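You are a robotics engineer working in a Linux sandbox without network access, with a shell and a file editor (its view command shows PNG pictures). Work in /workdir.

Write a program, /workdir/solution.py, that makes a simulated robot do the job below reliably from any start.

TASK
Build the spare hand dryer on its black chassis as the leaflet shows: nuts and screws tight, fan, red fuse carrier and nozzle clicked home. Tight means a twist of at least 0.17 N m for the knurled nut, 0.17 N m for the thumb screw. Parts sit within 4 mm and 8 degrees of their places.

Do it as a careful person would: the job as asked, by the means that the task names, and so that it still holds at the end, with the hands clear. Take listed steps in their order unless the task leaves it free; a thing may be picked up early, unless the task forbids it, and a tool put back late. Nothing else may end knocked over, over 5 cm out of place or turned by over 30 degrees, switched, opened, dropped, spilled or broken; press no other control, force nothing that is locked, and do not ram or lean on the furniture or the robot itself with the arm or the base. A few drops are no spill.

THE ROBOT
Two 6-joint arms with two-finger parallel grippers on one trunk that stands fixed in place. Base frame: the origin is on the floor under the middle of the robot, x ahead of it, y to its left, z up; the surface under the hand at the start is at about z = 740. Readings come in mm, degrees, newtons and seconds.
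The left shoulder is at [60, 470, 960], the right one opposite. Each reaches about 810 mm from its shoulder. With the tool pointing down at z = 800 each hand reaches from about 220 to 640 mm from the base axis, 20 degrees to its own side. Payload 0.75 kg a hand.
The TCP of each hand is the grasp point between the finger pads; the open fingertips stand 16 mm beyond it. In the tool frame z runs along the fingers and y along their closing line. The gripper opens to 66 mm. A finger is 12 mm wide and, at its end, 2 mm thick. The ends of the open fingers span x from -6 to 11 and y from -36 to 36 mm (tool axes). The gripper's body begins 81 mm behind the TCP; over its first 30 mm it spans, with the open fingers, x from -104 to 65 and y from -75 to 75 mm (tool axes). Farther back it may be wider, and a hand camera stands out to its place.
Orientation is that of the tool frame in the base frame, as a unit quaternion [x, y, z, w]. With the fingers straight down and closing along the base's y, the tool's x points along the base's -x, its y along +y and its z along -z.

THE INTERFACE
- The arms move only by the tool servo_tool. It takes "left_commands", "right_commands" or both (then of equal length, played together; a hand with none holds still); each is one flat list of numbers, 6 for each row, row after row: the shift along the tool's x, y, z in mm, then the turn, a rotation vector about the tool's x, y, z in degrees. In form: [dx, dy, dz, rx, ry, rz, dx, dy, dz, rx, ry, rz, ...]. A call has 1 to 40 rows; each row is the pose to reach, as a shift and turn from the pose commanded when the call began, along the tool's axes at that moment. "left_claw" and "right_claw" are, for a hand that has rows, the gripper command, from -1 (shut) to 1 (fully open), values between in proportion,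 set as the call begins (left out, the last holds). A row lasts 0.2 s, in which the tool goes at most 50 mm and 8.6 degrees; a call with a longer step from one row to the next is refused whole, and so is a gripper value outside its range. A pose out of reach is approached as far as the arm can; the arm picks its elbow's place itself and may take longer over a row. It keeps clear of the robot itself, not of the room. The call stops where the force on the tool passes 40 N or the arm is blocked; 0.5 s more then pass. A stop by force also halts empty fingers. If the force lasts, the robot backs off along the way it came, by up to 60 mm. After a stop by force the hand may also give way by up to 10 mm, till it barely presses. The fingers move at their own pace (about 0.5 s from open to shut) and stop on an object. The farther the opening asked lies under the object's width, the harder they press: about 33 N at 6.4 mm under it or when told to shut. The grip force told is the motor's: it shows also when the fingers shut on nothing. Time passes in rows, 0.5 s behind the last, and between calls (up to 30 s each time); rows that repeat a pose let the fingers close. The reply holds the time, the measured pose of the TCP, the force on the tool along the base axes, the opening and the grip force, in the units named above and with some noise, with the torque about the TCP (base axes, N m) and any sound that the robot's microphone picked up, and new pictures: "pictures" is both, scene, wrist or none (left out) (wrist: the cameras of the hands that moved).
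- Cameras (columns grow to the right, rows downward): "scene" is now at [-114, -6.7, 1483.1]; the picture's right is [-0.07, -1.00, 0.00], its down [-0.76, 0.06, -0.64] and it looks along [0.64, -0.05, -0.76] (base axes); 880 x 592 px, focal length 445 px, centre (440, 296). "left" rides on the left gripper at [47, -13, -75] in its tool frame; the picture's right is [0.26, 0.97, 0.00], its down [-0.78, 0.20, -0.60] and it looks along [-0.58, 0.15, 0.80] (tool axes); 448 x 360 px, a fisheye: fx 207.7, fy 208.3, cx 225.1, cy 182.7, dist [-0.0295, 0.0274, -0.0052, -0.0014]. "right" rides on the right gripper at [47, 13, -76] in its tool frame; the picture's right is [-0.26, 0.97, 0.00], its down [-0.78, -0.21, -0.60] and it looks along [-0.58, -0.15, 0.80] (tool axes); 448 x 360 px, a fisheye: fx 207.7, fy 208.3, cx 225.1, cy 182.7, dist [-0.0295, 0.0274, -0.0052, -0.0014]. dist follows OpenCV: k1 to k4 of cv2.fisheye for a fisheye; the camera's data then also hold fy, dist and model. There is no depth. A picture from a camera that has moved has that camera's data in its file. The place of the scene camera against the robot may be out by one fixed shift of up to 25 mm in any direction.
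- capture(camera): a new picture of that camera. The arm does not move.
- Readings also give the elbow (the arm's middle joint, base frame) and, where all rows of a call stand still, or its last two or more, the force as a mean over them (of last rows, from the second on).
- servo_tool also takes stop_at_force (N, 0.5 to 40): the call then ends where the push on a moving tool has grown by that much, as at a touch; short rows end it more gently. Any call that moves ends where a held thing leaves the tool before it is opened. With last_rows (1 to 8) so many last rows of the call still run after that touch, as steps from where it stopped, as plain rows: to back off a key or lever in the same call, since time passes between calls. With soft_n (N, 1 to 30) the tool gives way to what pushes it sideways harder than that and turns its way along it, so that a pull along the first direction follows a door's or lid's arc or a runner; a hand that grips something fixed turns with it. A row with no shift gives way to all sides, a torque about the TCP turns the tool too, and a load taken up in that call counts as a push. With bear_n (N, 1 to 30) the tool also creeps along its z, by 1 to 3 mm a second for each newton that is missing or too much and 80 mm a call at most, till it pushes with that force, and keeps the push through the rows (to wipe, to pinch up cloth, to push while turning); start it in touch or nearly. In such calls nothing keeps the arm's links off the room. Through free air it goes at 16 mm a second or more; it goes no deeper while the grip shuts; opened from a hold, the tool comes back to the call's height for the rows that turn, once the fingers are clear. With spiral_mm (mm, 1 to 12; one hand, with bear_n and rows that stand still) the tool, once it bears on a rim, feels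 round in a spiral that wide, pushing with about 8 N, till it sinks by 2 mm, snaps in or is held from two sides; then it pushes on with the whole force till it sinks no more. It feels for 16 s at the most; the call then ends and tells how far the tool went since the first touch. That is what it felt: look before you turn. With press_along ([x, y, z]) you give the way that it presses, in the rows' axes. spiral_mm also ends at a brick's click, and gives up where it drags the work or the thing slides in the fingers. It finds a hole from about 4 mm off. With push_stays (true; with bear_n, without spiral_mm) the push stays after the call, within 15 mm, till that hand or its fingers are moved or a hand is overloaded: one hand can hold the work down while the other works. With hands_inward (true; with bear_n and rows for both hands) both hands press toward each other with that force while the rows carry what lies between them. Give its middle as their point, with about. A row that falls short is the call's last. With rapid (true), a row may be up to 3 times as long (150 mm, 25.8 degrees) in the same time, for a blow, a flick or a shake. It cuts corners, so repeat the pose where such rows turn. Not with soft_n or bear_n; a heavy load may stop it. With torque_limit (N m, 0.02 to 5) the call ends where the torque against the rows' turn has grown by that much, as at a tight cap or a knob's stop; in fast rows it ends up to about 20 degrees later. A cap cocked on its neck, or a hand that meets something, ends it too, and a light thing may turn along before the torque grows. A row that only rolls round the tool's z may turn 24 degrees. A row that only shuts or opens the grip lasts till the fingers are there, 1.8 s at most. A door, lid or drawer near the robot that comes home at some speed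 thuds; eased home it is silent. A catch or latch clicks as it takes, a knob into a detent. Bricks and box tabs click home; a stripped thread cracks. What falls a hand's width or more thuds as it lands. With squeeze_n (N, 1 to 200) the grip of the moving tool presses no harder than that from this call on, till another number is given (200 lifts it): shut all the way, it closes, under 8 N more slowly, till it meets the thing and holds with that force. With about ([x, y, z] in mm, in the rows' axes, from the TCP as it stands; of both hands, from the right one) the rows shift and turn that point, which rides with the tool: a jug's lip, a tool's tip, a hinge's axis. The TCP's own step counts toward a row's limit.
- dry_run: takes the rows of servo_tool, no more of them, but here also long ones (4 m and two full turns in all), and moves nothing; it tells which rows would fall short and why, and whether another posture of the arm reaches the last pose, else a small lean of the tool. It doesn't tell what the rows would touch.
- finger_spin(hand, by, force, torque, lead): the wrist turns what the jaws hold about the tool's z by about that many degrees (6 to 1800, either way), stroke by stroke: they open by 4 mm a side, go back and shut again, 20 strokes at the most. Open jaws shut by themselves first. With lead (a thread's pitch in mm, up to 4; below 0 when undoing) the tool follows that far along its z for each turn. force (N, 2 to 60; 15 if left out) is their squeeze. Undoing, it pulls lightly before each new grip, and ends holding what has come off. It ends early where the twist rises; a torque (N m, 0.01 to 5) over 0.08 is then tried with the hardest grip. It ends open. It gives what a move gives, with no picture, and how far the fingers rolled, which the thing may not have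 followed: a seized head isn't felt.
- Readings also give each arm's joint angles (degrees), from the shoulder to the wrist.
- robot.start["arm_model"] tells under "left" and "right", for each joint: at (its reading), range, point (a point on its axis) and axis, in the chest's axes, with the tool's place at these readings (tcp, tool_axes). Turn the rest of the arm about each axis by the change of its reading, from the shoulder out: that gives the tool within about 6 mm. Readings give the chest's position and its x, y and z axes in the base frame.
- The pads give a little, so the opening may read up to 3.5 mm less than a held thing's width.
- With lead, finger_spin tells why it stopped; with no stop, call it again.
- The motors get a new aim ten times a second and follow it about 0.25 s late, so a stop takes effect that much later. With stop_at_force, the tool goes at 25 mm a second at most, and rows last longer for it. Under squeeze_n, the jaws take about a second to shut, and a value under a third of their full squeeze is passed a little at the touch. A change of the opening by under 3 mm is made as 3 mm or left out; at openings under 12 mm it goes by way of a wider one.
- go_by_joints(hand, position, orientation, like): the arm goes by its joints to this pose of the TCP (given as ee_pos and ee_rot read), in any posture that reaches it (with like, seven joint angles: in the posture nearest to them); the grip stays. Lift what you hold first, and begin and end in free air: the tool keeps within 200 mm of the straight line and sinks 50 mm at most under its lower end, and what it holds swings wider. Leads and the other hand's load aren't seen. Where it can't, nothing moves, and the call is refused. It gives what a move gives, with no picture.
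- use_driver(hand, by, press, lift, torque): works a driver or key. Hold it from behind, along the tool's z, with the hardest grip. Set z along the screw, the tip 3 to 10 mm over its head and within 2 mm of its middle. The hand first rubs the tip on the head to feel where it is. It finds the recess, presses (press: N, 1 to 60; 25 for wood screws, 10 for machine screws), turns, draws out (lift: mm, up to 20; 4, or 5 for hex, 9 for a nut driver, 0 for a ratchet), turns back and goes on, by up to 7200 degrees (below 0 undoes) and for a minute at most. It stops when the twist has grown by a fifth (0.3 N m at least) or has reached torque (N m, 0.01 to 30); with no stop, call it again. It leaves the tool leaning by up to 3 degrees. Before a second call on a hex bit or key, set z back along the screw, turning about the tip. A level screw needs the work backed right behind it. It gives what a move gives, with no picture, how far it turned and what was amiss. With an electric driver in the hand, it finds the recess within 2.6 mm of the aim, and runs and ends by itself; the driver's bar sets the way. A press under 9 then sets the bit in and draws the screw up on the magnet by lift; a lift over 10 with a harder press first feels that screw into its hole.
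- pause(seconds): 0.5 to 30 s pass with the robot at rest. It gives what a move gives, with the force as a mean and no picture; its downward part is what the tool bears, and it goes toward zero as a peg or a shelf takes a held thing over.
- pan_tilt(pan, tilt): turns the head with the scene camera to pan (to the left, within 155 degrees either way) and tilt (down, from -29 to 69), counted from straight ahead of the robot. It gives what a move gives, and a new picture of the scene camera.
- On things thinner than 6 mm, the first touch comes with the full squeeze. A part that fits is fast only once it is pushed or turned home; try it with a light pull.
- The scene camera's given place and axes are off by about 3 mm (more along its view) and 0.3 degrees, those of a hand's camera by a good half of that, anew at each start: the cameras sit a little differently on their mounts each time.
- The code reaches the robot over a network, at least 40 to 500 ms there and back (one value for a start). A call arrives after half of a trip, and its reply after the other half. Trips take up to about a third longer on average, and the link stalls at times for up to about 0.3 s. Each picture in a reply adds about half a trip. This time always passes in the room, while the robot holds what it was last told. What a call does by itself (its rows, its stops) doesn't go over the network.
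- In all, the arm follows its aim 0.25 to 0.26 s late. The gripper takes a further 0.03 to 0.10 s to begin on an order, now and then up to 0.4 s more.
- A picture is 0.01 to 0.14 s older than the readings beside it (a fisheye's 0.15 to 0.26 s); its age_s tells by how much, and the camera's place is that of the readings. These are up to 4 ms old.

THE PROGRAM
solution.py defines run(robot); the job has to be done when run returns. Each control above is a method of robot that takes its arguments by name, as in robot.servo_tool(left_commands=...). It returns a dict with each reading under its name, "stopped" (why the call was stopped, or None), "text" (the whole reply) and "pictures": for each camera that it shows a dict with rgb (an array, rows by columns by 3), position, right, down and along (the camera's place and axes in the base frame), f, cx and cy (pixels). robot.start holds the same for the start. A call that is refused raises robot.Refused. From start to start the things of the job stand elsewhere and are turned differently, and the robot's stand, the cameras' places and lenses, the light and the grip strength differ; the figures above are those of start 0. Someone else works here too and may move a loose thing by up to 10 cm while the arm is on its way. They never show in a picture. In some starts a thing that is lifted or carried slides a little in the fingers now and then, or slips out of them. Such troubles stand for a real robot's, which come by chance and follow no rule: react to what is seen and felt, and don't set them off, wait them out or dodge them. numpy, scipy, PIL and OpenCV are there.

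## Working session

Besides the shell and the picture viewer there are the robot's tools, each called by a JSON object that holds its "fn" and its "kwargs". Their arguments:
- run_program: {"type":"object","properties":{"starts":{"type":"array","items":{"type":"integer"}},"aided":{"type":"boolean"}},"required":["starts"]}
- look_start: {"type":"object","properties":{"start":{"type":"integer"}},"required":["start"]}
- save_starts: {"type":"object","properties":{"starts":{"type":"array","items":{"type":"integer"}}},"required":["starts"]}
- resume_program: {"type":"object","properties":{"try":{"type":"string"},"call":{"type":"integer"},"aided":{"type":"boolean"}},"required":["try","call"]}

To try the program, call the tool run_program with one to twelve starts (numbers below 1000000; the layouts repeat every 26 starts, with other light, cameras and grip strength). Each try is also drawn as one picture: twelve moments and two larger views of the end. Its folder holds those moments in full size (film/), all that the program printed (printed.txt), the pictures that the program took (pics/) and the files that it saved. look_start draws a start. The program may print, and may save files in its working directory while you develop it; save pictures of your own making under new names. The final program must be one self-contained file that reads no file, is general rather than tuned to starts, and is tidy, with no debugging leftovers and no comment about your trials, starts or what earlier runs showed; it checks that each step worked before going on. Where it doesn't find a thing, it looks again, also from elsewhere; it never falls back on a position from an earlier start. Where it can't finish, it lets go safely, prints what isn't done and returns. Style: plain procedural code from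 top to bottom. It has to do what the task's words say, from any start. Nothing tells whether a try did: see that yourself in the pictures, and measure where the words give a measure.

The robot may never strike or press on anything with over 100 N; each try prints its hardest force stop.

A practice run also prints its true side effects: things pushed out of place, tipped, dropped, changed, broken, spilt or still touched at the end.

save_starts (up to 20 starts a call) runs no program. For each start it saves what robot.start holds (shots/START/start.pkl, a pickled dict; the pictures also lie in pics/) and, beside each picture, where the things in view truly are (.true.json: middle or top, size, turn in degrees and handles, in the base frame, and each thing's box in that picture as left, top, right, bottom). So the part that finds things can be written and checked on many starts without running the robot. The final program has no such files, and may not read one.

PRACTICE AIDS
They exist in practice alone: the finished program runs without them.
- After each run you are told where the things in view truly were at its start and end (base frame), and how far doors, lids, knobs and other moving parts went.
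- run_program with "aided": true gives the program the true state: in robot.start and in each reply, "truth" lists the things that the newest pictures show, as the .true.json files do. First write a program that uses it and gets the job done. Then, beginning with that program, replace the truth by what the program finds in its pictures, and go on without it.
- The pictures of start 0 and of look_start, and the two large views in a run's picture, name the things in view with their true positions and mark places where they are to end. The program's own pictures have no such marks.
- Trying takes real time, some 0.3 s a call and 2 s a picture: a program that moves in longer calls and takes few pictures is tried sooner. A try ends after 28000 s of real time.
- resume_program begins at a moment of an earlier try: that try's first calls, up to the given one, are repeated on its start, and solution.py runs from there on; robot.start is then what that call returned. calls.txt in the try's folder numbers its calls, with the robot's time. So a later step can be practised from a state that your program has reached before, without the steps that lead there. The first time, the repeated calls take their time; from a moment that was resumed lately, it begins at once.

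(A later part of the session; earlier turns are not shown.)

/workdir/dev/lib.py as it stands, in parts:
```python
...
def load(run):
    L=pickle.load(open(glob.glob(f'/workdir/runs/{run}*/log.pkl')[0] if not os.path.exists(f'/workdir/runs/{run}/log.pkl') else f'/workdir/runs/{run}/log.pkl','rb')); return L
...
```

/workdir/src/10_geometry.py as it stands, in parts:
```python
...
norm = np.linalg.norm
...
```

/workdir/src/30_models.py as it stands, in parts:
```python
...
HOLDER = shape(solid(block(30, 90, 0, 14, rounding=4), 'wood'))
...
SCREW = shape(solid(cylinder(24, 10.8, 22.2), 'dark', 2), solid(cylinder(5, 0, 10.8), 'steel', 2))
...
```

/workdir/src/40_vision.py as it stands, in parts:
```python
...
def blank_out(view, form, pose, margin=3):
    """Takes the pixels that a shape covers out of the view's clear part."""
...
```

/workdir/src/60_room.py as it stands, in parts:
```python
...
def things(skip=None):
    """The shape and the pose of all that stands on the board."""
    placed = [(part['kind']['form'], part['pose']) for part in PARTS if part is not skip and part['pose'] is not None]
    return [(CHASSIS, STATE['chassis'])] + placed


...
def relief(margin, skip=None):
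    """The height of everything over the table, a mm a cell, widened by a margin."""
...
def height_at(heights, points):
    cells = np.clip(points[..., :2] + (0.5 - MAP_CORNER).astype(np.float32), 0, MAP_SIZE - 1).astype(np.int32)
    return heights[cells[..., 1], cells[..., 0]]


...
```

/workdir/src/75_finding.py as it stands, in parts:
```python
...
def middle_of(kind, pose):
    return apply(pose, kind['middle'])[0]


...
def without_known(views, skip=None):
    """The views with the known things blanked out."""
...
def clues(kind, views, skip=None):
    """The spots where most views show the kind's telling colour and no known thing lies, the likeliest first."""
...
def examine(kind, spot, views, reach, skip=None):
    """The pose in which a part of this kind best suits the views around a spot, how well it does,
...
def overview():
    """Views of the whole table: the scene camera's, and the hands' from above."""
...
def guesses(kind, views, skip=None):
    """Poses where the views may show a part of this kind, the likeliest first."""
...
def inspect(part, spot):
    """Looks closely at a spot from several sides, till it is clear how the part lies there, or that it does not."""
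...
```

```bash
cd /workdir; cat src/55_kinds.py src/60_room.py src/70_looking.py
```

```text
# ---------------------------------------------------------------- the kinds of parts

PAD = np.array([4.0, 0.0, 12.0])
ROUND, HALVES = turn('z', np.arange(0, 360, 15)), turn('z', [0, 180])
UPRIGHT, FLAT, ON_END, UPSIDE_DOWN = EYE, turn('x', 90), turn('y', 90), turn('x', 180)
ACROSS = {'y': EYE, 'x': turn('z', 90), 'z': turn('x', 90)}


def distinct(poses, alike):
    """The poses without those that look like an earlier one."""
    kept = [poses[0]]
    for pose in poses:
        if abs((np.array(kept)[:, None] @ alike - pose)[..., :3, :3]).max((2, 3)).min() > 0.08:
            kept.append(pose)
    return np.array(kept)


def make_kind(name, form, alike, rests, clue, holds, squeeze=20, count=1):
    """alike: the moves that leave the part looking the same. rests: the ways it can lie.
    clue: a colour that gives it away, at what height, and the radius of that patch.
    holds: where the pads take it, across which of its axes, and its width there."""
    low, high = form['corners'].min(0), form['corners'].max(0)
    radius = norm(form['corners'] - (low + high) / 2, axis=1).max()
    lies = products(turn('z', np.arange(0, 360, 15 if radius < 60 else 7.5)), rests)
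    swaps = products(shift(*(low + high) / 2), turn('y', [0, 90, 180, 270]), HALVES, shift(*-(low + high) / 2))
    swaps = [swap for swap in swaps if norm(apply(swap, form['corners']).min(0) - low) < 4
             and abs(np.array(rests)[:, 2, 2] - swap[2, 2]).min() < 0.1]
    grips, widths = [], []
    for point, axis, width in holds:
        tools = products(shift(*point), ACROSS[axis], turn('y', np.arange(0, 360, 10)), HALVES, shift(*-PAD))
        hand = apply(tools, hand_points(width + 5))
        clear = np.max([depth_in(hull, hand).max(1) for hull in form['hulls']], 0) < -1.5
        grips, widths = grips + list(tools[clear]), widths + [width] * clear.sum()
    return dict(name=name, form=form, alike=alike, round=len(alike) >= len(ROUND), middle=(low + high) / 2,
                radius=radius, lies=distinct(lies, alike), swaps=distinct(swaps, alike)[1:], clue=clue,
                points=np.vstack([surface_points(corners, 3 + radius / 8) for corners in form['solids']]),
                grips=np.array(grips), widths=np.array(widths), squeeze=squeeze, count=count)


def either_way_up(height):
    return products(ROUND, [EYE, shift(z=height) @ UPSIDE_DOWN])


BOX_RESTS = [UPRIGHT, FLAT, ON_END, UPSIDE_DOWN]
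KINDS = {kind['name']: kind for kind in [
    make_kind('cover', COVER, EYE[None], [UPRIGHT], ('white', 92, 60), [((-36, 0, 98.5), 'x', 45)], 200),
    make_kind('fuse carrier', FUSE, HALVES, BOX_RESTS, ('red', 10, 8),
              [((0, 0, 21), 'y', 14), ((0, 0, 19), 'x', 28), ((0, 0, 14), 'z', 28)]),
    make_kind('capacitor', CAPACITOR, ROUND, [UPRIGHT, ON_END, UPSIDE_DOWN], ('purple', 15, 8),
              [((0, 0, 40), 'y', 24), ((0, 0, 26), 'y', 24)]),
    make_kind('air filter', FILTER, HALVES, BOX_RESTS, ('blue', 30, 12),
              [((0, 0, 42), 'y', 16), ((0, 0, 28), 'x', 58), ((0, 0, 28), 'z', 56)]),
    make_kind('sensor board', SENSOR, HALVES, [UPRIGHT, turn('x', 94)], ('green', 20, 12),
              [((0, 0, 43), 'y', 9), ((0, 0, 22), 'x', 56)]),
    make_kind('fan wheel', FAN, ROUND, [UPRIGHT, ON_END, UPSIDE_DOWN], ('orange', 12, 20), [((0, 0, 6), 'y', 56)]),
    make_kind('screw holder', HOLDER, HALVES, [UPRIGHT], ('wood', 14, 13), [((0, 0, 7), 'x', 30)]),
    make_kind('heater cassette', HEATER, HALVES, BOX_RESTS, ('tan', 30, 14),
              [((0, 0, 42), 'y', 20), ((0, 0, 28), 'z', 56)]),
    make_kind('motor', MOTOR, EYE[None], [UPRIGHT], ('brass', 33, 4), [((0, 0, 18), 'x', 44), ((0, 0, 18), 'y', 44)], 200),
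    make_kind('knurled nut', NUT, either_way_up(14), [UPRIGHT, ON_END], ('brass', 8, 9), [((0, 0, 7.5), 'y', 23)], count=2),
    make_kind('nozzle', NOZZLE, HALVES, [UPRIGHT], ('busy', 25, 20), [((0, 0, 13), 'x', 54), ((0, 0, 13), 'y', 54)]),
    make_kind('thumb screw', SCREW, ROUND, [UPRIGHT, ON_END, UPSIDE_DOWN], ('dark', 13, 9), [((0, 0, 16.5), 'y', 24)], count=2),
    make_kind('motor mount', MOUNT, either_way_up(12), [UPRIGHT, ON_END], ('dark', 5, 8), [((0, 0, 6.5), 'y', 20)], 12, 2)]}

# ---------------------------------------------------------------- keeping clear of things

MAP_CORNER = np.array([-450, -800])
MAP_SIZE = np.array([850, 1600])
TABLE = -9.0


def things(skip=None):
    """The shape and the pose of all that stands on the board."""
    placed = [(part['kind']['form'], part['pose']) for part in PARTS if part is not skip and part['pose'] is not None]
    return [(CHASSIS, STATE['chassis'])] + placed


def blockers(skip=None):
    return [hull for form, pose in things(skip) for hull in placed_hulls(form, pose)]


def relief(margin, skip=None):
    """The height of everything over the table, a mm a cell, widened by a margin."""
    heights = np.full(MAP_SIZE[::-1], TABLE, np.float32)
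    bodies = [apply(pose, corners) for form, pose in things(skip) + [(BOARD, EYE), (BACKDROP, EYE)]
              for corners in form['solids']]
    for corners in sorted(bodies, key=lambda corners: corners[:, 2].max()):
        top = float(corners[:, 2].max())
        outline = cv2.convexHull((corners[:, :2] - MAP_CORNER).round().astype(np.int32))
        cv2.fillConvexPoly(heights, outline, top)
        cv2.polylines(heights, [outline], True, top, max(1, int(2 * margin)))
    return heights


def hazards(margin, skip=None):
    """The relief, filled up to the height of the tallest part that lies nobody knows where."""
    lost = [2 * min(part['kind']['radius'], 62) for part in PARTS if part['pose'] is None and part is not skip]
    return np.maximum(relief(margin, skip), np.float32(max(lost, default=TABLE) if PARTS else 125))


def height_at(heights, points):
    cells = np.clip(points[..., :2] + (0.5 - MAP_CORNER).astype(np.float32), 0, MAP_SIZE - 1).astype(np.int32)
    return heights[cells[..., 1], cells[..., 0]]


def headroom(heights, poses, points):
    """For each pose, by how much the nearest of the points stays above the relief."""
    rooms = []
    for batch in np.array_split(poses.astype(np.float32), len(poses) // 300 + 1):
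        placed = apply(batch, points.astype(np.float32))
        rooms.append((placed[..., 2] - height_at(heights, placed)).min(1, initial=1e3))
    return np.concatenate(rooms)


def load_points(arm):
    """Points over the hand and over what it holds."""
    points = hand_points(reading(arm, 'opening'))
    if arm['held'] is None:
        return points
    return np.vstack([points, apply(arm['hold'], arm['held']['kind']['points'])])


def raised(q, height):
    """The joints with the wrist so much higher, and drawn in if it must be."""
    bends = np.radians([q[1], q[1] + q[2]])
    out, up = np.cos(bends) @ (UPPER_ARM, FOREARM), height - np.sin(bends) @ (UPPER_ARM, FOREARM)
    return np.r_[q[0], shoulder_and_elbow(min(out, np.sqrt(594 ** 2 - up ** 2)), up), q[3:]]


def column(arm, q, heights, points):
    """The joint path straight up from q till the points are clear of the relief."""
    pose = tool_pose(arm, q)
    rise = max(0, 8 - headroom(heights, pose[None], points)[0])
    path = solve(arm, shift(z=np.linspace(0, rise, int(rise / 8) + 2)) @ pose)
    return np.clip(path, JOINT_LOW - 6, JOINT_HIGH + 4)


def travel(arm, goal, **options):
    """Goes to the goal joints: straight up out of what is near, over the lowest arch that clears
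    everything, and straight down."""
    heights, points = hazards(12, arm['held']), load_points(arm)
    up, down = column(arm, joints(arm), heights, points), column(arm, goal, heights, points)[::-1]
    best = None
    for rise, drop in sorted(grid(*[[0, 30, 70, 120, 190, 270]] * 2), key=sum):
        corners = [up[-1], raised(up[-1], rise), raised(down[0], drop), down[0]]
        path = np.vstack([np.linspace(a, b, int(abs(a - b).max() / 1.5) + 2) for a, b in zip(corners, corners[1:])])
        rooms = headroom(heights, tool_pose(arm, path), points)
        room = rooms.min() - np.clip(min(rooms[0], rooms[-1]), 4, 25)
        if best is None or room > best[0] + 1:
            best = room, path
        if room > -3:
            break
    reply = glide(arm, [(up, 15), (best[1], 40 if arm['held'] is None else 30)], **options)
    if abs(down[0] - down[-1]).max() > 0.2 and not reply['stopped']:
        reply = glide(arm, [(down, 12)])
    if reply['stopped']:
        raise Trouble('the arm was stopped on its way: ' + reply['stopped'])


def resume_command(arm):
    """Gives the arm, in free air, a command that is exactly known again."""
    q = joints(arm)
    pose = forward(arm, q)
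    call('go_by_joints', hand=arm['name'], position=pose[:3, 3].tolist(),
         orientation=Rotation.from_matrix(pose[:3, :3]).as_quat().tolist(), like=reading(arm, 'joint angles').tolist())
    arm.update(command=q, sag=joints(arm) - q)


def parking_joints(arm):
    return np.array([8 * arm['side'], -97, 100, 0, 87, 0])


def use(arm):
    """Parks the other arm, to give this one (or the scene camera) the whole table."""
    for other in ARMS.values():
        if other is not arm and abs(joints(other) - parking_joints(other)).max() > 5:
            travel(other, parking_joints(other))


# ---------------------------------------------------------------- taking pictures, and tuning the arms by them

# Standard deviations: of the tuning before any picture, and of what it leaves open in each picture.
TUNING_SPREAD = np.r_[[2.5] * 6, 25, 25, 10, 0.2, 0.2, 0.5, [0.4] * 3, [0.2] * 3]
JITTER = np.array([0.5, 0.5, 0.5, 0.12, 0.12, 0.12])


def hand_camera(arm, q, tuning):
    return tool_pose(arm, q, tuning) @ arm['mount'] @ twist(tuning[12:])


def camera_slopes(arm, q, tuning):
    """The hand camera's nudge for a unit of each tuning value."""
    pose = hand_camera(arm, q, tuning)
    return np.array([gap(pose, hand_camera(arm, q, tuning + step)) for step in 0.01 * np.eye(18)]).T * 100


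def lever(point):
    """Turns a nudge about the point into the same motion about the world's origin."""
    return np.block([[np.eye(3), np.radians(np.cross(np.eye(3), point))], [np.zeros((3, 3)), np.eye(3)]])


def retune(arm):
    """Finds the tuning that best explains where the chassis was seen from."""
    for _ in range(3):
        normal, pull = np.diag(TUNING_SPREAD ** -2.0), -arm['tuning'] / TUNING_SPREAD ** 2
        for q, seen, weight in arm['sightings']:
            slopes, miss = camera_slopes(arm, q, arm['tuning']), gap(hand_camera(arm, q, arm['tuning']), seen)
            normal, pull = normal + slopes.T @ weight @ slopes, pull + slopes.T @ weight @ miss
        arm['tuning'] = arm['tuning'] + np.linalg.solve(normal, pull)
    arm['doubt'] = inv(normal)


def snap(arm):
    """A view from a hand's camera, placed by the arm's joints."""
    picture = stay(arm, pictures='wrist')['pictures'][arm['name']]
    q = joints(arm)
    view = make_view(picture, hand_camera(arm, q, arm['tuning']))
    view.update(hand=arm['name'], q=q, tool=tool_pose(arm, q))
    blank_out(view, dict(solids=fingers(reading(arm, 'opening'))), view['tool'])
    balance(view, blockers())
    return view


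def spread_seen(arm, view, pose, looseness=2.0):
    """The covariance of the nudge by which a thing at this pose may seem off in a hand's view."""
    slopes, carry = camera_slopes(arm, view['q'], arm['tuning']), lever(view['pose'][:3, 3] - pose[:3, 3])
    return carry @ (slopes @ arm['doubt'] @ slopes.T + np.diag((looseness * JITTER) ** 2)) @ carry.T


def learn_from(arm, view):
    """Mends the arm's tuning by where the view shows the chassis, if it shows enough of it."""
    spread, guess = spread_seen(arm, view, EYE, 1), EYE
    reach = min(3 * np.sqrt(spread.diagonal()[:2].max()), 60)
    if reach > 8:
        turns = products(shift(z=np.array([-15, 0, 15])), turn('z', [-6, -3, 0, 3, 6]))
        guess = slide(CHASSIS, turns, [view], reach, max(2, reach / 15))[0]
    radii = (8, 6, 5, 4, 3, 3, 2, 2) if reach > 8 else (5, 4, 3, 2, 2)
    seen, information, matched, length = fit(CHASSIS, guess, [view], spread, radii, EYE)
    if matched > max(150, 0.35 * length):
        camera = inv(seen) @ view['pose']
        carry = lever(camera[:3, 3])
        covariance = inv(carry.T @ information @ carry + 1e-6 * np.eye(6)) + np.diag(JITTER ** 2)
        arm['sightings'].append((view['q'], camera, inv(covariance)))
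        retune(arm)


def viewpoints(arm, target, distances, lift=12, room=25):
    """Joints from which the camera sees the target, lift degrees above the picture's middle,
    and the directions from the target to the camera."""
    around = np.arange(0, 360, 24)
    eyes = products(shift(*target), turn('z', around), turn('y', [8, 22, 36, 50]), turn('z', around),
                    shift(z=np.array(distances)), turn('x', 180))
    poses = eyes @ inv(arm['mount'] @ turn('x', lift))
    q = solve(arm, poses)
    good = np.nonzero((leeway(q) > 3) & (poses[:, 2, 2] < -0.4))[0]
    good = good[headroom(hazards(room), poses[good], hand_points(WIDEST)[::2]) > room]
    return q[good], eyes[good, :3, 3]


def look(target, distance, others=(), steep=0.6, lift=12, skip=None):
    """A view of the target by the hand that has one most easily, from above and from another
    side than the other views."""
    best, hulls = None, blockers(skip)
    for arm in ARMS.values():
        q, eyes = viewpoints(arm, target, distance * np.array([1, 1.25, 1.6]), lift, 18)
        costs = (steep * angle_between(eyes - target, (0, 0, 1)) + 60 * norm(eyes - target, axis=1) / distance
                 + 0.06 * abs(q - joints(arm)).sum(1))
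        for side in [(0, 0, 3), (9, 9, 3), (-9, -9, 3), (9, -9, 3), (-9, 9, 3)]:
            costs += 20 * hidden(eyes, target + side, hulls)
        for view in others:
            costs += 1.5 * np.maximum(45 - angle_between(eyes - target, view['pose'][:3, 3] - target), 0)
        if len(q) and (best is None or costs.min() < best[0]):
            best = costs.min(), arm, q[costs.argmin()]
    if best is None:
        raise Trouble('no hand can see the place')
    _, arm, q = best
    use(arm)
    travel(arm, q)
    return snap(arm)


def find_mount(arm):
    """Mends the camera's place on the hand by the look of the open fingertips."""
    picture = stay(arm, pictures='wrist')['pictures'][arm['name']]
    view, opening = make_view(picture, arm['mount']), reading(arm, 'opening')
    view['clear'][:] = 0
    for tip in project(view, np.array([(5, opening / 2, 12), (5, -opening / 2, 12)])):
        cv2.circle(view['clear'], tuple(tip.astype(int)), 42, 1, -1)
    form = shape(*[solid(corners, 'black', 2) for corners in fingers(opening, [FINGER_TIP])])
    guess = slide(form, [EYE], [view], 6, 1)[0]
    pose, _, matched, length = fit(form, guess, [view], [2, 2, 2, 0.05, 0.05, 0.05], (5, 4, 3, 2, 2, 2), EYE)
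    if matched > 0.5 * length:
        arm['mount'] = inv(pose) @ arm['mount']
    return matched > 0.5 * length


def calibrate(arm):
    """Looks at the chassis from postures as unlike as can be, till the arm's errors are known."""
    use(arm)
    retune(arm)
    for _ in range(4):
        if find_mount(arm):
            break
        travel(arm, joints(arm) + (-6 * arm['side'], 0, 0, 0, 0, 25))
    options, eyes = viewpoints(arm, (-10, 0, DECK), [250, 310], lift=28, room=20)
    if len(options) < 12:
        raise Trouble('the chassis is out of the %s hand\'s sight' % arm['name'])
    novelty = 100 - angle_between(eyes, (0, 0, 1)) - 0.2 * abs(options[:, 3:] - joints(arm)[3:]).sum(1)
    for count in range(12):
        q = options[novelty.argmax()]
        distance = norm((options - q) * (2, 1.5, 1, 0.7, 1, 0.35), axis=1)
        novelty = np.minimum(novelty, distance) if count else distance
        travel(arm, q)
        learn_from(arm, snap(arm))
        if len(arm['sightings']) >= 7:
            return
    raise Trouble('the %s hand\'s camera does not make out the chassis' % arm['name'])


def scene_view():
    use(None)
    picture = call('capture', camera='scene')['pictures']['scene']
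    view = make_view(picture, inv(STATE['origin']) @ camera_pose(picture))
    balance(view, blockers())
    return view


def find_chassis():
    """Sets the world's origin where the scene camera sees the chassis."""
    for pan, tilt in [(-4, 48), (12, 52), (-20, 44)]:
        call('pan_tilt', pan=pan, tilt=tilt)
        view = scene_view()
        view['white'] = np.percentile(view['rgb'], 90, axis=(0, 1))
        guesses = [shift(x, y) for x, y in grid([-120, 0, 120], [-240, -120, 0, 120, 240])]
        for guess in slide(CHASSIS, guesses, [view], 60, 4)[:3]:
            pose, _, matched, length = fit(CHASSIS, guess, [view], [20, 20, 5, 0.3, 0.3, 1])
            if matched > 0.4 * length:
                STATE['origin'] = STATE['origin'] @ shift(*pose[:3, 3])
                return
    raise Trouble('the chassis is not to be seen')


def wake(robot):
    STATE.update(robot=robot, reading=robot.start, origin=shift(520, 0, 749), chassis=EYE)
    for name in ('left', 'right'):
        ARMS[name] = make_arm(name, robot.start)
    for arm in ARMS.values():
        pose = forward(arm, parking_joints(arm))
        glide(arm, [(parking_joints(arm)[None], 40)])
        call('go_by_joints', hand=arm['name'], position=pose[:3, 3].tolist(),
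             orientation=Rotation.from_matrix(pose[:3, :3]).as_quat().tolist())
        arm['command'] = parking_joints(arm)
```

```bash
cd /workdir; cat src/75_finding.py dev/harness.py dev/lib.py dev/x4.py dev/build.sh
```

```text
# ---------------------------------------------------------------- finding the parts

SEARCH_X, SEARCH_Y = np.arange(-236, 181, 3), np.arange(-400, 456, 3)
SURE = 0.45
RIVALS = {'motor mount': 'thumb screw', 'thumb screw': 'motor mount'}


def middle_of(kind, pose):
    return apply(pose, kind['middle'])[0]


def misfit(kind, pose, goal):
    """How far, and by how many degrees, a part is from a goal, or from any pose that looks the same."""
    between = (inv(goal @ kind['alike']) @ pose)[:, :3, :3]
    if kind['round']:
        angle = np.arccos(min(between[:, 2, 2].max(), 1))
    else:
        angle = np.arccos(np.clip((np.trace(between, axis1=1, axis2=2).max() - 1) / 2, -1, 1))
    return norm(middle_of(kind, pose) - middle_of(kind, goal)), np.degrees(angle)


def without_known(views, skip=None):
    """The views with the known things blanked out."""
    views = [dict(view, clear=view['clear'].copy(), hues={}) for view in views]
    for view in views:
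        for form, pose in things(skip):
            blank_out(view, form, pose, 2)
    return views


def focus(views, spot, radius, skip=None):
    """The views that show a spot, each with the things that may hide some of what lies there."""
    cloud = spot + grid(*[np.linspace(-radius, radius, 5)] * 3)
    cloud[:, 2] = np.maximum(cloud[:, 2], 1)
    hulls, shown = blockers(skip), []
    for view in views:
        eye = view['pose'][:3, 3]
        view = dict(view, blockers=[hull for hull in hulls if hidden(cloud, eye, [hull]).any()])
        share = (sample(view['clear'], project(view, cloud)) * ~hidden(cloud, eye, view['blockers'])).mean()
        if share > 0.15:
            shown.append((share * view['focal'][0] / norm(eye - spot), view))
    return [view for _, view in sorted(shown, key=lambda entry: -entry[0])]


def clues(kind, views, skip=None):
    """The spots where most views show the kind's telling colour and no known thing lies, the likeliest first."""
    colour, height, radius = kind['clue']
    points = grid(SEARCH_X, SEARCH_Y, [height]).reshape(len(SEARCH_X), len(SEARCH_Y), 3)
    total, weights = np.zeros(points.shape[:2]), np.full(points.shape[:2], 0.3)
    for view in views:
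        pixels, eye = project(view, points), view['pose'][:3, 3]
        weight = (view['focal'][0] / norm(points - eye, axis=2)) ** 2
        total += weight * sample(likeness(view, colour), pixels)
        weights += weight * sample(view['clear'], pixels)
    likely = cv2.GaussianBlur((total - 0.3) / weights, (0, 0), radius / 5)
    free = height_at(relief(1, skip), points) < 1
    peaks = np.nonzero(free & (likely >= cv2.dilate(likely * free - ~free, np.ones((7, 7)))))
    return points[peaks][np.argsort(-likely[peaks])]


def resting_poses(kind, spot, heights):
    """The ways a part may lie at a spot: flat, or leaning where the ground falls away. Also how much the ground varies."""
    ring = grid(*[np.linspace(-1, 1, 9)] * 2, [0]) * (min(kind['radius'], 32) + 3)
    ground = np.minimum(height_at(heights, spot + ring), DECK + 2)
    lies = kind['lies']
    if np.ptp(ground) > 3 and kind['radius'] < 60:
        downhill = np.degrees(np.arctan2(*(-(ground - ground.mean()) @ ring)[1::-1]))
        lies = products(turn('z', downhill), turn('y', [0, 17, 34]), turn('z', -downhill), lies)
    poses = shift(*spot[:2]) @ lies @ shift(*-kind['middle'])
    lowest = apply(poses, kind['form']['corners'])[..., 2].min(1)
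    rises = -headroom(np.minimum(heights, DECK + 2), poses, kind['points'])
    level = abs(lies[:, 2, :3]).max(1) > 0.99
    sunk = [(shift(z=floor - lowest) @ poses)[level & (rises + lowest > floor + 3)] for floor in (TABLE, 0) if floor >= ground.min()]
    poses = np.vstack([shift(z=rises) @ poses] + sunk)
    return poses, np.ptp(ground)


def tidy(kind, pose):
    """A round part's pose spun so that its y axis is level."""
    if kind['round']:
        return pose @ turn('z', np.degrees(np.arctan2(pose[2, 1], pose[2, 0])))
    return pose


def examine(kind, spot, views, reach, skip=None):
    """The pose in which a part of this kind best suits the views around a spot, how well it does,
    and by how much better than when turned some other way."""
    views, form = focus(views, spot, reach + kind['radius'], skip)[:5], kind['form']
    if not views:
        return -1, 0, None
    heights = relief(0, skip)
    poses, uneven = resting_poses(kind, spot, heights)
    spread = [5, 5, 4, 10, 10, 10] if uneven > 3 else [5, 5, 1, 1, 1, 10]

    def tried(seed):
        pose, _, matched, length = fit(form, seed, views, spread, (7, 5, 4, 3, 2, 2))
        afloat = np.clip(headroom(heights, pose[None], kind['points'])[0] / 3 - 1, 0, 1)
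        return suits(form, pose, views)[0][0] + matched - (0.4 + afloat) * length, length, pose

    found = [tried(seed) for seed in slide(form, poses, views, reach, reach / 6)[:5 if kind['radius'] > 20 else 10]]
    best = max(found, key=lambda entry: entry[0])[2]
    found += [tried(best @ swap) for swap in kind['swaps']]
    score, length, pose = max(found, key=lambda entry: entry[0])
    others = [entry[0] for entry in found if misfit(kind, entry[2], pose)[1] > 20]
    return score / (length + 60), (score - max(others, default=0)) / (length + 60), tidy(kind, pose)


def overview():
    """Views of the whole table: the scene camera's, and the hands' from above."""
    views = [scene_view()]
    base, base_pose = things()[-1 if is_covered() else 0]
    seen, _, matched, length = fit(base, base_pose, views, [4, 4, 4, 0.2, 0.2, 0.2])
    if matched > 0.4 * length:
        views[0]['pose'] = base_pose @ inv(seen) @ views[0]['pose']
    for x, y in [(60, -170), (60, -330), (-140, -330), (-140, -170), (-160, -30),
                 (-150, 110), (-140, 240), (-130, 380), (50, 380), (60, 260), (60, 140)]:
        views.append(look(np.array([x, y, 10.0]), 230, steep=1.5, lift=15))
    return views


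def is_covered():
    return False


def guesses(kind, views, skip=None):
    """Poses where the views may show a part of this kind, the likeliest first."""
    views, found = without_known(views, skip), []
    for spot in clues(kind, views, skip)[:8]:
        if all(norm(spot[:2] - middle_of(kind, pose)[:2]) > 12 for _, pose in found):
            quality, _, pose = examine(kind, spot, views, 6 + kind['radius'] / 3, skip)
            if quality > 0.1:
                found.append((quality, pose))
            if quality > SURE + 0.2:
                break
    return [pose for _, pose in sorted(found, key=lambda entry: -entry[0])]


def inspect(part, spot):
    """Looks closely at a spot from several sides, till it is clear how the part lies there, or that it does not."""
    kind, views = part['kind'], []
    while len(views) < 5:
        views.append(look(spot, 110 + 1.3 * kind['radius'], views, 0.15, 12 + kind['radius'] / 8, part))
        if len(views) > 1:
            quality, margin, pose = examine(kind, spot, views, 9 + kind['radius'] / 6, part)
            print('  inspect', kind['name'], spot.round(), len(views), round(quality, 2), round(margin, 2))
            if quality > SURE and margin > 0.12 or quality < 0.15 and len(views) > 2:
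                break
    if quality < SURE - 0.1:
        return False
    if kind['name'] in RIVALS and examine(KINDS[RIVALS[kind['name']]], spot, views, 9, part)[0] > quality:
        return False
    part['pose'] = pose
    return True


def find(part, views):
    """Finds a part wherever the views hint at it; failing that, in new views."""
    part['pose'] = None
    for _ in range(3):
        for pose in guesses(part['kind'], views or overview())[:4]:
            part['pose'] = pose
            if inspect(part, middle_of(part['kind'], pose)):
                return
            part['pose'] = None
        views = None
    raise Trouble('the %s is not to be found' % part['kind']['name'])


def take_stock():
    """Places every part roughly, so that the hands can go low, and then makes sure of each."""
    views = overview()
    for kind in KINDS.values():
        for _ in range(kind['count']):
            PARTS.append(dict(kind=kind, pose=next(iter(guesses(kind, views)), None), home=False))
    for part in sorted(PARTS, key=lambda part: 0 if part['pose'] is None else -part['pose'][1, 3]):
        if part['pose'] is None or not inspect(part, middle_of(part['kind'], part['pose'])):
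            part['pose'] = None
    for part in PARTS:
        if part['pose'] is None:
            find(part, views)

# ---- development harness
import pickle, time, traceback, sys, os
np.set_printoptions(precision=2, suppress=True, linewidth=170)
LOG = []
_call = call
def call(control, **kw):
    t = time.time()
    r = _call(control, **kw)
    LOG.append((control, kw, {k: v for k, v in r.items() if k != 'pictures'}, time.time() - t))
    if r.get('stopped'): print('#%d stopped: %s' % (len(LOG) + BASE[0], r['stopped']))
    return r
BASE = [0]
VIEWS = []
def keep(view, **extra):
    VIEWS.append(dict({k: v for k, v in view.items() if k not in ('tone', 'grain', 'hues', 'rgb', 'clear')}, rgb=view['rgb'].astype('u1'),
                      clear=np.packbits(view['clear'] > .5), call=len(LOG) + BASE[0], truth=LOG[-1][2].get('truth'), **extra))
def finish(**extra):
    pickle.dump(dict(log=LOG, views=VIEWS, arms=ARMS, origin=STATE['origin'], **extra), open('log.pkl', 'wb'))
def checkpoint(name):
    os.makedirs('/workdir/ck', exist_ok=True)
    ps = [dict(p, kind=p['kind']['name']) for p in PARTS]
    arms = {n: dict(a, held=None if a['held'] is None else [p is a['held'] for p in PARTS].index(True)) for n, a in ARMS.items()}
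    n = len(LOG) + BASE[0]; run = os.path.basename(os.getcwd())
    pickle.dump(dict(parts=ps, arms=arms, state={k: v for k, v in STATE.items() if k not in ('robot', 'reading')}, n=n, clock=STATE['reading']['clock'],
                     pos=STATE['reading']['left_ee_pos']), open('/workdir/ck/%s_%d.pkl' % (run, n), 'wb'))
    print('checkpoint', name, n, 'clock', STATE['reading']['clock'], 'cpu %.0f' % time.process_time())
def restore(robot, name):
    c = pickle.load(open('/workdir/ck/%s.pkl' % name, 'rb'))
    PARTS[:] = [dict(p, kind=KINDS[p['kind']]) for p in c['parts']]
    ARMS.update({n: dict(a, held=None if a['held'] is None else PARTS[a['held']]) for n, a in c['arms'].items()})
    STATE.update(c['state'], robot=robot, reading=robot.start); BASE[0] = c['n']
_snap = snap
def snap(arm):
    v = _snap(arm); keep(v, tag=sys._getframe(1).f_code.co_name, parts=[(p['kind']['name'], p['pose']) for p in PARTS], chassis=STATE['chassis'],
                         held=arm['held'] and arm['held']['kind']['name'], hold=arm.get('hold')); return v
def named(n): return [p for p in PARTS if p['kind']['name'] == n]
import glob,pickle,json,time,sys,os
for _f in sorted(glob.glob('/workdir/src/*.py')): exec(compile(open(_f).read(),_f,'exec'))
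np.set_printoptions(precision=2, suppress=True, linewidth=170)
def tile(ims,n):
    ims=list(ims)
    while len(ims)%n: ims.append(ims[0]*0)
    return np.vstack([np.hstack(ims[i:i+n]) for i in range(0,len(ims),n)])
def out(im,name='m'): cv2.imwrite(f'/workdir/pics/{name}.png',np.ascontiguousarray(np.clip(im,0,255).astype('u1')[...,::-1]))
def draw(view,items,z=2,centre=None,size=None,gamma=1,mask=False):
    im=255*(view['rgb']/255)**gamma
    if mask: im=im*(0.6+0.4*view['clear'][...,None])+(1-view['clear'][...,None])*np.array([0,0,60])
    o=np.zeros(2)
    if centre is not None:
        o=np.round(project(view,np.array(centre,float))-np.array(size)/z/2); w,h=size
    else: h,w=int(im.shape[0]*z),int(im.shape[1]*z)
    M=np.array([[z,0,-o[0]*z+(z-1)/2],[0,z,-o[1]*z+(z-1)/2]],float)
    im=np.clip(cv2.warpAffine(im.astype('f4'),M,(w,h),flags=cv2.INTER_CUBIC),0,255).astype('u1').copy()
    for k,(form,pose) in enumerate(items):
        U=seen_edges(form,pose,view)[1]
        for u in (U-o)*z+(z-1)/2:
            if abs(u).max()<1e4: cv2.circle(im,(int(round(u[0])),int(round(u[1]))),0 if z<3 else 1,[(255,0,0),(0,255,0),(0,255,255),(255,0,255)][k%4],-1)
    return im
def ortho(view,z,x0,x1,y0,y1,res):
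    P=grid(np.arange(x1,x0,-res),np.arange(y1,y0,-res),[z]).reshape(len(np.arange(x1,x0,-res)),-1,3)
    return sample(view['rgb'],project(view,P))
def readtool(r,h):
    T=shift(*r[h+'_ee_pos']); T[:3,:3]=Rotation.from_quat(r[h+'_ee_rot']).as_matrix(); return T
def bundle(make,par,groups,sig=2.0,rounds=(5,4,3,2,2,2),fixed=(),quiet=False):
    """groups: dict(views,pose,spread,arg,blockers). make(par,arg)->form"""
    keys=[k for k in par if k not in fixed]; par=dict(par); p0=dict(par)
    for g in groups: g.setdefault('exp',g['pose'])
    for R in rounds:
        cache={}
        A=np.eye(len(keys))/sig**2; b=np.array([p0[k]-par[k] for k in keys])/sig**2; ms=[]
        for g in groups:
            a=g.get('arg')
            if a not in cache:
                f=make(par,a); ds=[]
                for k in keys:
                    f2=make({**par,k:par[k]+1e-4},a)
                    ds.append((f2['edges'][:,0]-f['edges'][:,0])/1e-4 if f2['edges'].shape==f['edges'].shape and abs(f2['edges'][:,0]-f['edges'][:,0]).max()<1e-3 else 0*f['edges'][:,0])
                from scipy.spatial import cKDTree
                cache[a]=f,np.array(ds),cKDTree(f['edges'][:,0])
            f,ds,tree=cache[a]; bl=g.get('blockers',())
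            g['pose'],_,m,t=fit(f,g['pose'],g['views'],g['spread'],(R,R,max(2,R-1)),g['exp']); T=g['pose']; g['m']=m/max(t,1); ms.append(g['m'])
            rows=[]
            for v in g['views']:
                P,U,J,N,ln,sg=seen_edges(f,T,v); off,sure=edge_offsets(v,U,N,sg,R)
                i=tree.query(apply(inv(T),P))[1]; pull=np.einsum('ni,nij->nj',N,J)
                w=sure*np.minimum(ln,6)/3*(sample(v['clear'],U)>.99)/(1+(off/max(.6,R/3))**2)**2
                rows.append(np.c_[np.einsum('knj,nj->nk',ds[:,i],pull@T[:3,:3]),pull,np.radians(np.cross(P-T[:3,3],pull)),off]*np.sqrt(w)[:,None])
            r=np.vstack(rows); H=r.T@r; n=len(keys); pr=np.diag(1/np.square(g['spread']))
            H[n:-1,n:-1]+=pr; H[n:-1,-1]+=pr@gap(T,g['exp'])
            Q=H[:n,n:-1]@inv(H[n:-1,n:-1]); A+=H[:n,:n]-Q@H[n:-1,:n]; b+=H[:n,-1]-Q@H[n:-1,-1]
        d=np.linalg.solve(A,b); par.update({k:par[k]+x for k,x in zip(keys,d)})
    if not quiet: print({k:round(float(par[k]),2) for k in keys},'match',np.round(np.percentile(ms,[10,50,90]),2))
    return par
def revive(v):
    h,w=v['rgb'].shape[:2]
    pic=dict(rgb=v['rgb'],f=v['focal'][0],fy=v['focal'][1],cx=v['centre'][0]+.5,cy=v['centre'][1]+.5)
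    if v['lens'] is not None: pic.update(model='fisheye',dist=v['lens'][:-1][::-1])
    n=make_view(pic,v['pose']); n.update({k:x for k,x in v.items() if k not in('rgb','clear')}); n['clear']=np.unpackbits(v['clear'])[:h*w].reshape(h,w).astype('f4'); return n
def load(run):
    L=pickle.load(open(glob.glob(f'/workdir/runs/{run}*/log.pkl')[0] if not os.path.exists(f'/workdir/runs/{run}/log.pkl') else f'/workdir/runs/{run}/log.pkl','rb')); return L
def raw(v): return dict(v,rgb=v['rgb'].astype('f4'))
def run(robot):
    try:
        restore(robot,'017_start0_41')
        take_stock()
        checkpoint('stock')
        for p in PARTS: print(p['kind']['name'], middle_of(p['kind'],p['pose']).round(1), angle_between(p['pose'][:3,2],(0,0,1)).round())
    except Exception: traceback.print_exc(file=sys.stdout)
    finish()
#!/bin/bash
cd /workdir; cat src/*.py dev/harness.py "$@" > solution.py; python3 -c "import ast;ast.parse(open('solution.py').read())"
```

View /workdir/start0/pics/000_scene.png

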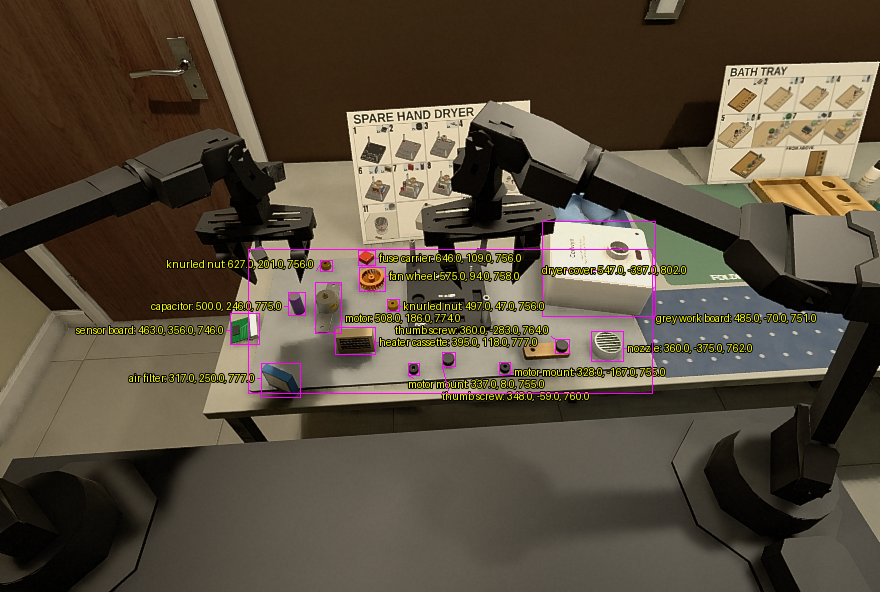

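```bash
cd /workdir; ls runs ck shots; ls runs/018_start0 runs/018_start0/pics | head -30; tail -40 runs/018_start0/printed.txt; python3 -c "
import pickle
t=pickle.load(open('dev/true.pkl','rb'))
print(type(t), list(t.keys())[:5] if isinstance(t,dict) else len(t))
x=t[0]
print(x)
"
```

```text
ck:
017_start0_41.pkl

runs:
002_start1
004_start0
005_start0
006_start0
007_start0
008_start0
009_start0
010_start0
010_start19
010_start6
011_start0
011_start19
012_start0
013_start0
014_start0
014_start16
014_start23
014_start3
014_start4
014_start8
015_start0
016_start16
016_start23
016_start3
016_start4
016_start8
017_start0
018_start0

shots:
0
1
10
11
12
13
14
15
16
17
18
19
2
20
21
22
23
24
25
26
27
3
4
5
52
6
7
8
9
runs/018_start0:
calls.txt
film
film.png
log.pkl
pics
printed.txt
solution.py

runs/018_start0/pics:
058_right.json
058_right.png
060_scene.json
060_scene.png
062_right.json
062_right.png
064_right.json
064_right.png
067_right.json
067_right.png
069_right.json
069_right.png
072_right.json
072_right.png
074_right.json
074_right.png
078_left.json
078_left.png
080_left.json
080_left.png
  inspect sensor board [-57. 426.  -2.] 2 1.04 0.92
  inspect air filter [-202.  320.   29.] 2 1.6 0.01
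  inspect air filter [-202.  320.   29.] 3 1.51 0.08
  inspect air filter [-202.  320.   29.] 4 1.46 0.2
  inspect capacitor [-19. 316.  26.] 2 1.18 0.57
  inspect knurled nut [108. 271.   7.] 2 1.07 0.67
  inspect motor [-11. 256.  26.] 2 0.53 0.03
  inspect motor [-11. 256.  26.] 3 0.49 0.09
  inspect motor [-11. 256.  26.] 4 0.52 0.09
  inspect motor [-11. 256.  26.] 5 0.51 0.08
  inspect heater cassette [-124.  188.   28.] 2 1.02 0.3
  inspect fuse carrier [127. 179.   8.] 2 1.62 0.43
  inspect fan wheel [ 56. 164.   9.] 2 1.73 0.47
  inspect knurled nut [-22. 117.   7.] 2 0.99 0.75
  inspect motor mount [-183.   78.    6.] 2 0.95 0.51
  inspect thumb screw [-172.   11.   11.] 2 1.45 0.69
  inspect thumb screw [-194.  -97.    4.] 2 0.68 0.26
  inspect screw holder [-160. -186.    6.] 2 1.57 1.62
  inspect nozzle [-160. -305.   12.] 2 0.8 0.79
  inspect cover [  27. -328.   52.] 2 1.07 0.49
  inspect thumb screw [-194.  -97.    4.] 2 0.38 0.01
  inspect thumb screw [-194.  -97.    4.] 3 0.35 0.01
  inspect thumb screw [-194.  -97.    4.] 4 0.37 0.19
  inspect thumb screw [-194.  -97.    4.] 5 0.4 0.2
  inspect thumb screw [-193.  -97.    4.] 2 0.43 0.19
  inspect thumb screw [-193.  -97.    4.] 3 0.47 0.14
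  inspect thumb screw [-194.  -97.    5.] 2 0.38 0.02
  inspect thumb screw [-194.  -97.    5.] 3 0.38 0.01
  inspect thumb screw [-194.  -97.    5.] 4 0.34 0.11
  inspect thumb screw [-194.  -97.    5.] 5 0.32 0.05
Traceback (most recent call last):
  File "solution.py", line 1245, in run
    take_stock()
    ~~~~~~~~~~^^
  File "solution.py", line 1204, in take_stock
    find(part, views)
    ~~~~^^^^^^^^^^^^^
  File "solution.py", line 1190, in find
    raise Trouble('the %s is not to be found' % part['kind']['name'])
<run_path>.Trouble: the thumb screw is not to be found
<class 'dict'> ['015_start0', '016_start4', '016_start8', '016_start16', '016_start23']Traceback (most recent call last):
  File "<string>", line 5, in <module>
    x=t[0]
      ~^^^
KeyError: 0
```

```bash
cd /workdir; python3 - <<'E'
import re
s=open('src/75_finding.py').read()
s=s.replace('''    """The views with the known things blanked out."""
    views = [dict(view, clear=view['clear'].copy(), hues={}) for view in views]
    for view in views:
        for form, pose in things(skip):
            blank_out(view, form, pose, 2)
''','''    """The views with the known things blanked out, but for the holder, in which screws may stand."""
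    views = [dict(view, clear=view['clear'].copy(), hues={}) for view in views]
    for view in views:
        for form, pose in things(skip):
            if form is not HOLDER:
                blank_out(view, form, pose, 2)
''')
s=s.replace("free = height_at(relief(1, skip), points) < 1\n","ground = height_at(relief(1, skip), points)\n    free = (ground < 1) | (abs(ground - 14) < 1.2) & (kind['form'] is SCREW)\n")
s=s.replace("(score - max(others, default=0)) / (length + 60), tidy","(score - max(others, default=0)) / min(length + 60, 600), tidy")
s=s.replace('''def guesses(kind, views, skip=None):
    """Poses where the views may show a part of this kind, the likeliest first."""
    views, found = without_known(views, skip), []
    for spot in clues(kind, views, skip)[:8]:
        if all(norm(spot[:2] - middle_of(kind, pose)[:2]) > 12 for _, pose in found):
            quality, _, pose = examine(kind, spot, views, 6 + kind['radius'] / 3, skip)
''','''def guesses(kind, views, searched=()):
    """Poses where the views may show a part of this kind, the likeliest first."""
    views, found = without_known(views), []
    spots = [spot for spot in clues(kind, views) if all(norm(spot[:2] - other[:2]) > 12 for other in searched)]
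    for spot in spots[:8]:
        if all(norm(spot[:2] - middle_of(kind, pose)[:2]) > 12 for _, pose in found):
            quality, _, pose = examine(kind, spot, views, 6 + kind['radius'] / 3)
''')
s=s.replace('''    part['pose'] = None
    for _ in range(3):
        for pose in guesses(part['kind'], views or overview())[:4]:
            part['pose'] = pose
            if inspect(part, middle_of(part['kind'], pose)):
                return
''','''    part['pose'], searched = None, []
    for _ in range(3):
        for pose in guesses(part['kind'], views or overview(), searched)[:4]:
            part['pose'] = pose
            searched.append(middle_of(part['kind'], pose))
            if inspect(part, searched[-1]):
                return
''')
s=s.replace("def clues(kind, views, skip=None):","def clues(kind, views):").replace("relief(1, skip), points)\n    free","relief(1), points)\n    free")
s=s.replace("def without_known(views, skip=None):","def without_known(views):").replace("        for form, pose in things(skip):\n            if form is not HOLDER","        for form, pose in things():\n            if form is not HOLDER")
open('src/75_finding.py','w').write(s)
E
dev/build.sh dev/x4.py
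```

```text
(no output)
```

{"fn": "resume_program", "kwargs": {"try": "017_start0", "call": 41}}

```text
start 0: the program ran to its end; ended at 399 s after 92 calls; force stops 0; side effects: none; picture: runs/019_start0/film.png
truly, at the start (base frame, mm): motor middle [508.0, 186.0, 774.0], turned -6.0 degrees; dryer cover middle [547.0, -397.0, 802.0], turned -13.0 degrees; heater cassette middle [395.0, 118.0, 777.0], turned -90.0 degrees; sensor board middle [463.0, 356.0, 746.0], turned 15.0 degrees; air filter middle [317.0, 250.0, 777.0], turned -29.0 degrees; capacitor middle [500.0, 246.0, 775.0], turned -152.0 degrees; motor mount middle [328.0, -167.0, 755.0], turned -133.0 degrees; motor mount middle [337.0, 8.0, 755.0], turned 116.0 degrees; fan wheel middle [575.0, 94.0, 758.0], turned 167.0 degrees; fuse carrier middle [646.0, 109.0, 756.0], turned 141.0 degrees; nozzle middle [360.0, -375.0, 762.0], turned -90.0 degrees; knurled nut middle [627.0, 201.0, 756.0], turned -52.0 degrees; thumb screw middle [348.0, -59.0, 760.0], turned -27.0 degrees; knurled nut middle [497.0, 47.0, 756.0], turned -100.0 degrees; thumb screw middle [360.0, -283.0, 764.0], turned 90.0 degrees; grey work board middle [485.0, -70.0, 751.0], turned -90.0 degrees
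truly, at the end (base frame, mm): motor middle [508.0, 186.0, 774.0], turned -6.0 degrees; dryer cover middle [547.0, -397.0, 802.0], turned -13.0 degrees; heater cassette middle [395.0, 118.0, 777.0], turned -90.0 degrees; sensor board middle [463.0, 356.0, 746.0], turned 15.0 degrees; air filter middle [317.0, 250.0, 777.0], turned -29.0 degrees; capacitor middle [500.0, 246.0, 775.0], turned -152.0 degrees; motor mount middle [328.0, -167.0, 755.0], turned -133.0 degrees; motor mount middle [337.0, 8.0, 755.0], turned 116.0 degrees; fan wheel middle [575.0, 94.0, 758.0], turned 167.0 degrees; fuse carrier middle [646.0, 109.0, 756.0], turned 141.0 degrees; nozzle middle [360.0, -375.0, 762.0], turned -90.0 degrees; knurled nut middle [627.0, 201.0, 756.0], turned -52.0 degrees; thumb screw middle [348.0, -59.0, 760.0], turned -27.0 degrees; knurled nut middle [497.0, 47.0, 756.0], turned -100.0 degrees; thumb screw middle [360.0, -283.0, 764.0], turned 90.0 degrees; towel middle [747.0, -443.0, 764.0], its own corners [[850.0, -402.0, 743.0], [813.0, -509.0, 743.0], [671.0, -541.0, 769.0], [760.0, -343.0, 745.0]], 24% lying open
  inspect sensor board [-57. 426.  -2.] 2 1.31 2.39
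  inspect air filter [-202.  320.   29.] 2 1.87 0.56
  inspect capacitor [-19. 316.  25.] 2 1.3 0.98
  inspect knurled nut [108. 272.   7.] 2 0.83 0.78
  inspect motor [-11. 256.  26.] 2 0.43 0.19
  inspect motor [-11. 256.  26.] 3 0.49 0.37
  inspect heater cassette [-124.  188.   28.] 2 0.77 0.27
  inspect fuse carrier [127. 179.   7.] 2 1.48 0.42
  inspect fan wheel [ 56. 164.   9.] 2 1.6 1.13
  inspect knurled nut [-22. 117.   7.] 2 1.12 0.76
  inspect motor mount [-183.   78.    6.] 2 1.03 0.74
  inspect thumb screw [-172.   11.   11.] 2 1.34 0.65
  inspect motor mount [-192.  -97.    6.] 2 1.12 0.63
  inspect screw holder [-160. -186.    6.] 2 2.22 2.65
  inspect thumb screw [-160. -213.   15.] 2 1.2 0.19
  inspect nozzle [-160. -305.   12.] 2 0.74 2.68
  inspect cover [  27. -328.   51.] 2 1.03 1.34
checkpoint stock 133 clock 398.9 cpu 46
cover [  26.6 -327.3   52.2] 0.0
fuse carrier [126.5 178.9   6.7] 91.0
capacitor [-19.6 316.4  25.4] 1.0
air filter [-202.5  320.5   27.6] 1.0
sensor board [-56.3 426.1  -2.9] 94.0
fan wheel [ 55.3 164.4   9.5] 0.0
screw holder [-160.3 -185.4    5.8] 1.0
heater cassette [-124.9  188.4   27.9] 1.0
motor [-11.7 255.6  25. ] 1.0
knurled nut [107.7 271.    7. ] 0.0
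knurled nut [-22.8 117.3   6.9] 0.0
nozzle [-160.4 -304.9   12.6] 1.0
thumb screw [-171.8   11.3   10.5] 0.0
thumb screw [-160.1 -213.3   14.9] 1.0
motor mount [-192.1  -96.7    5. ] 1.0
motor mount [-182.7   78.4    5.3] 0.0
```

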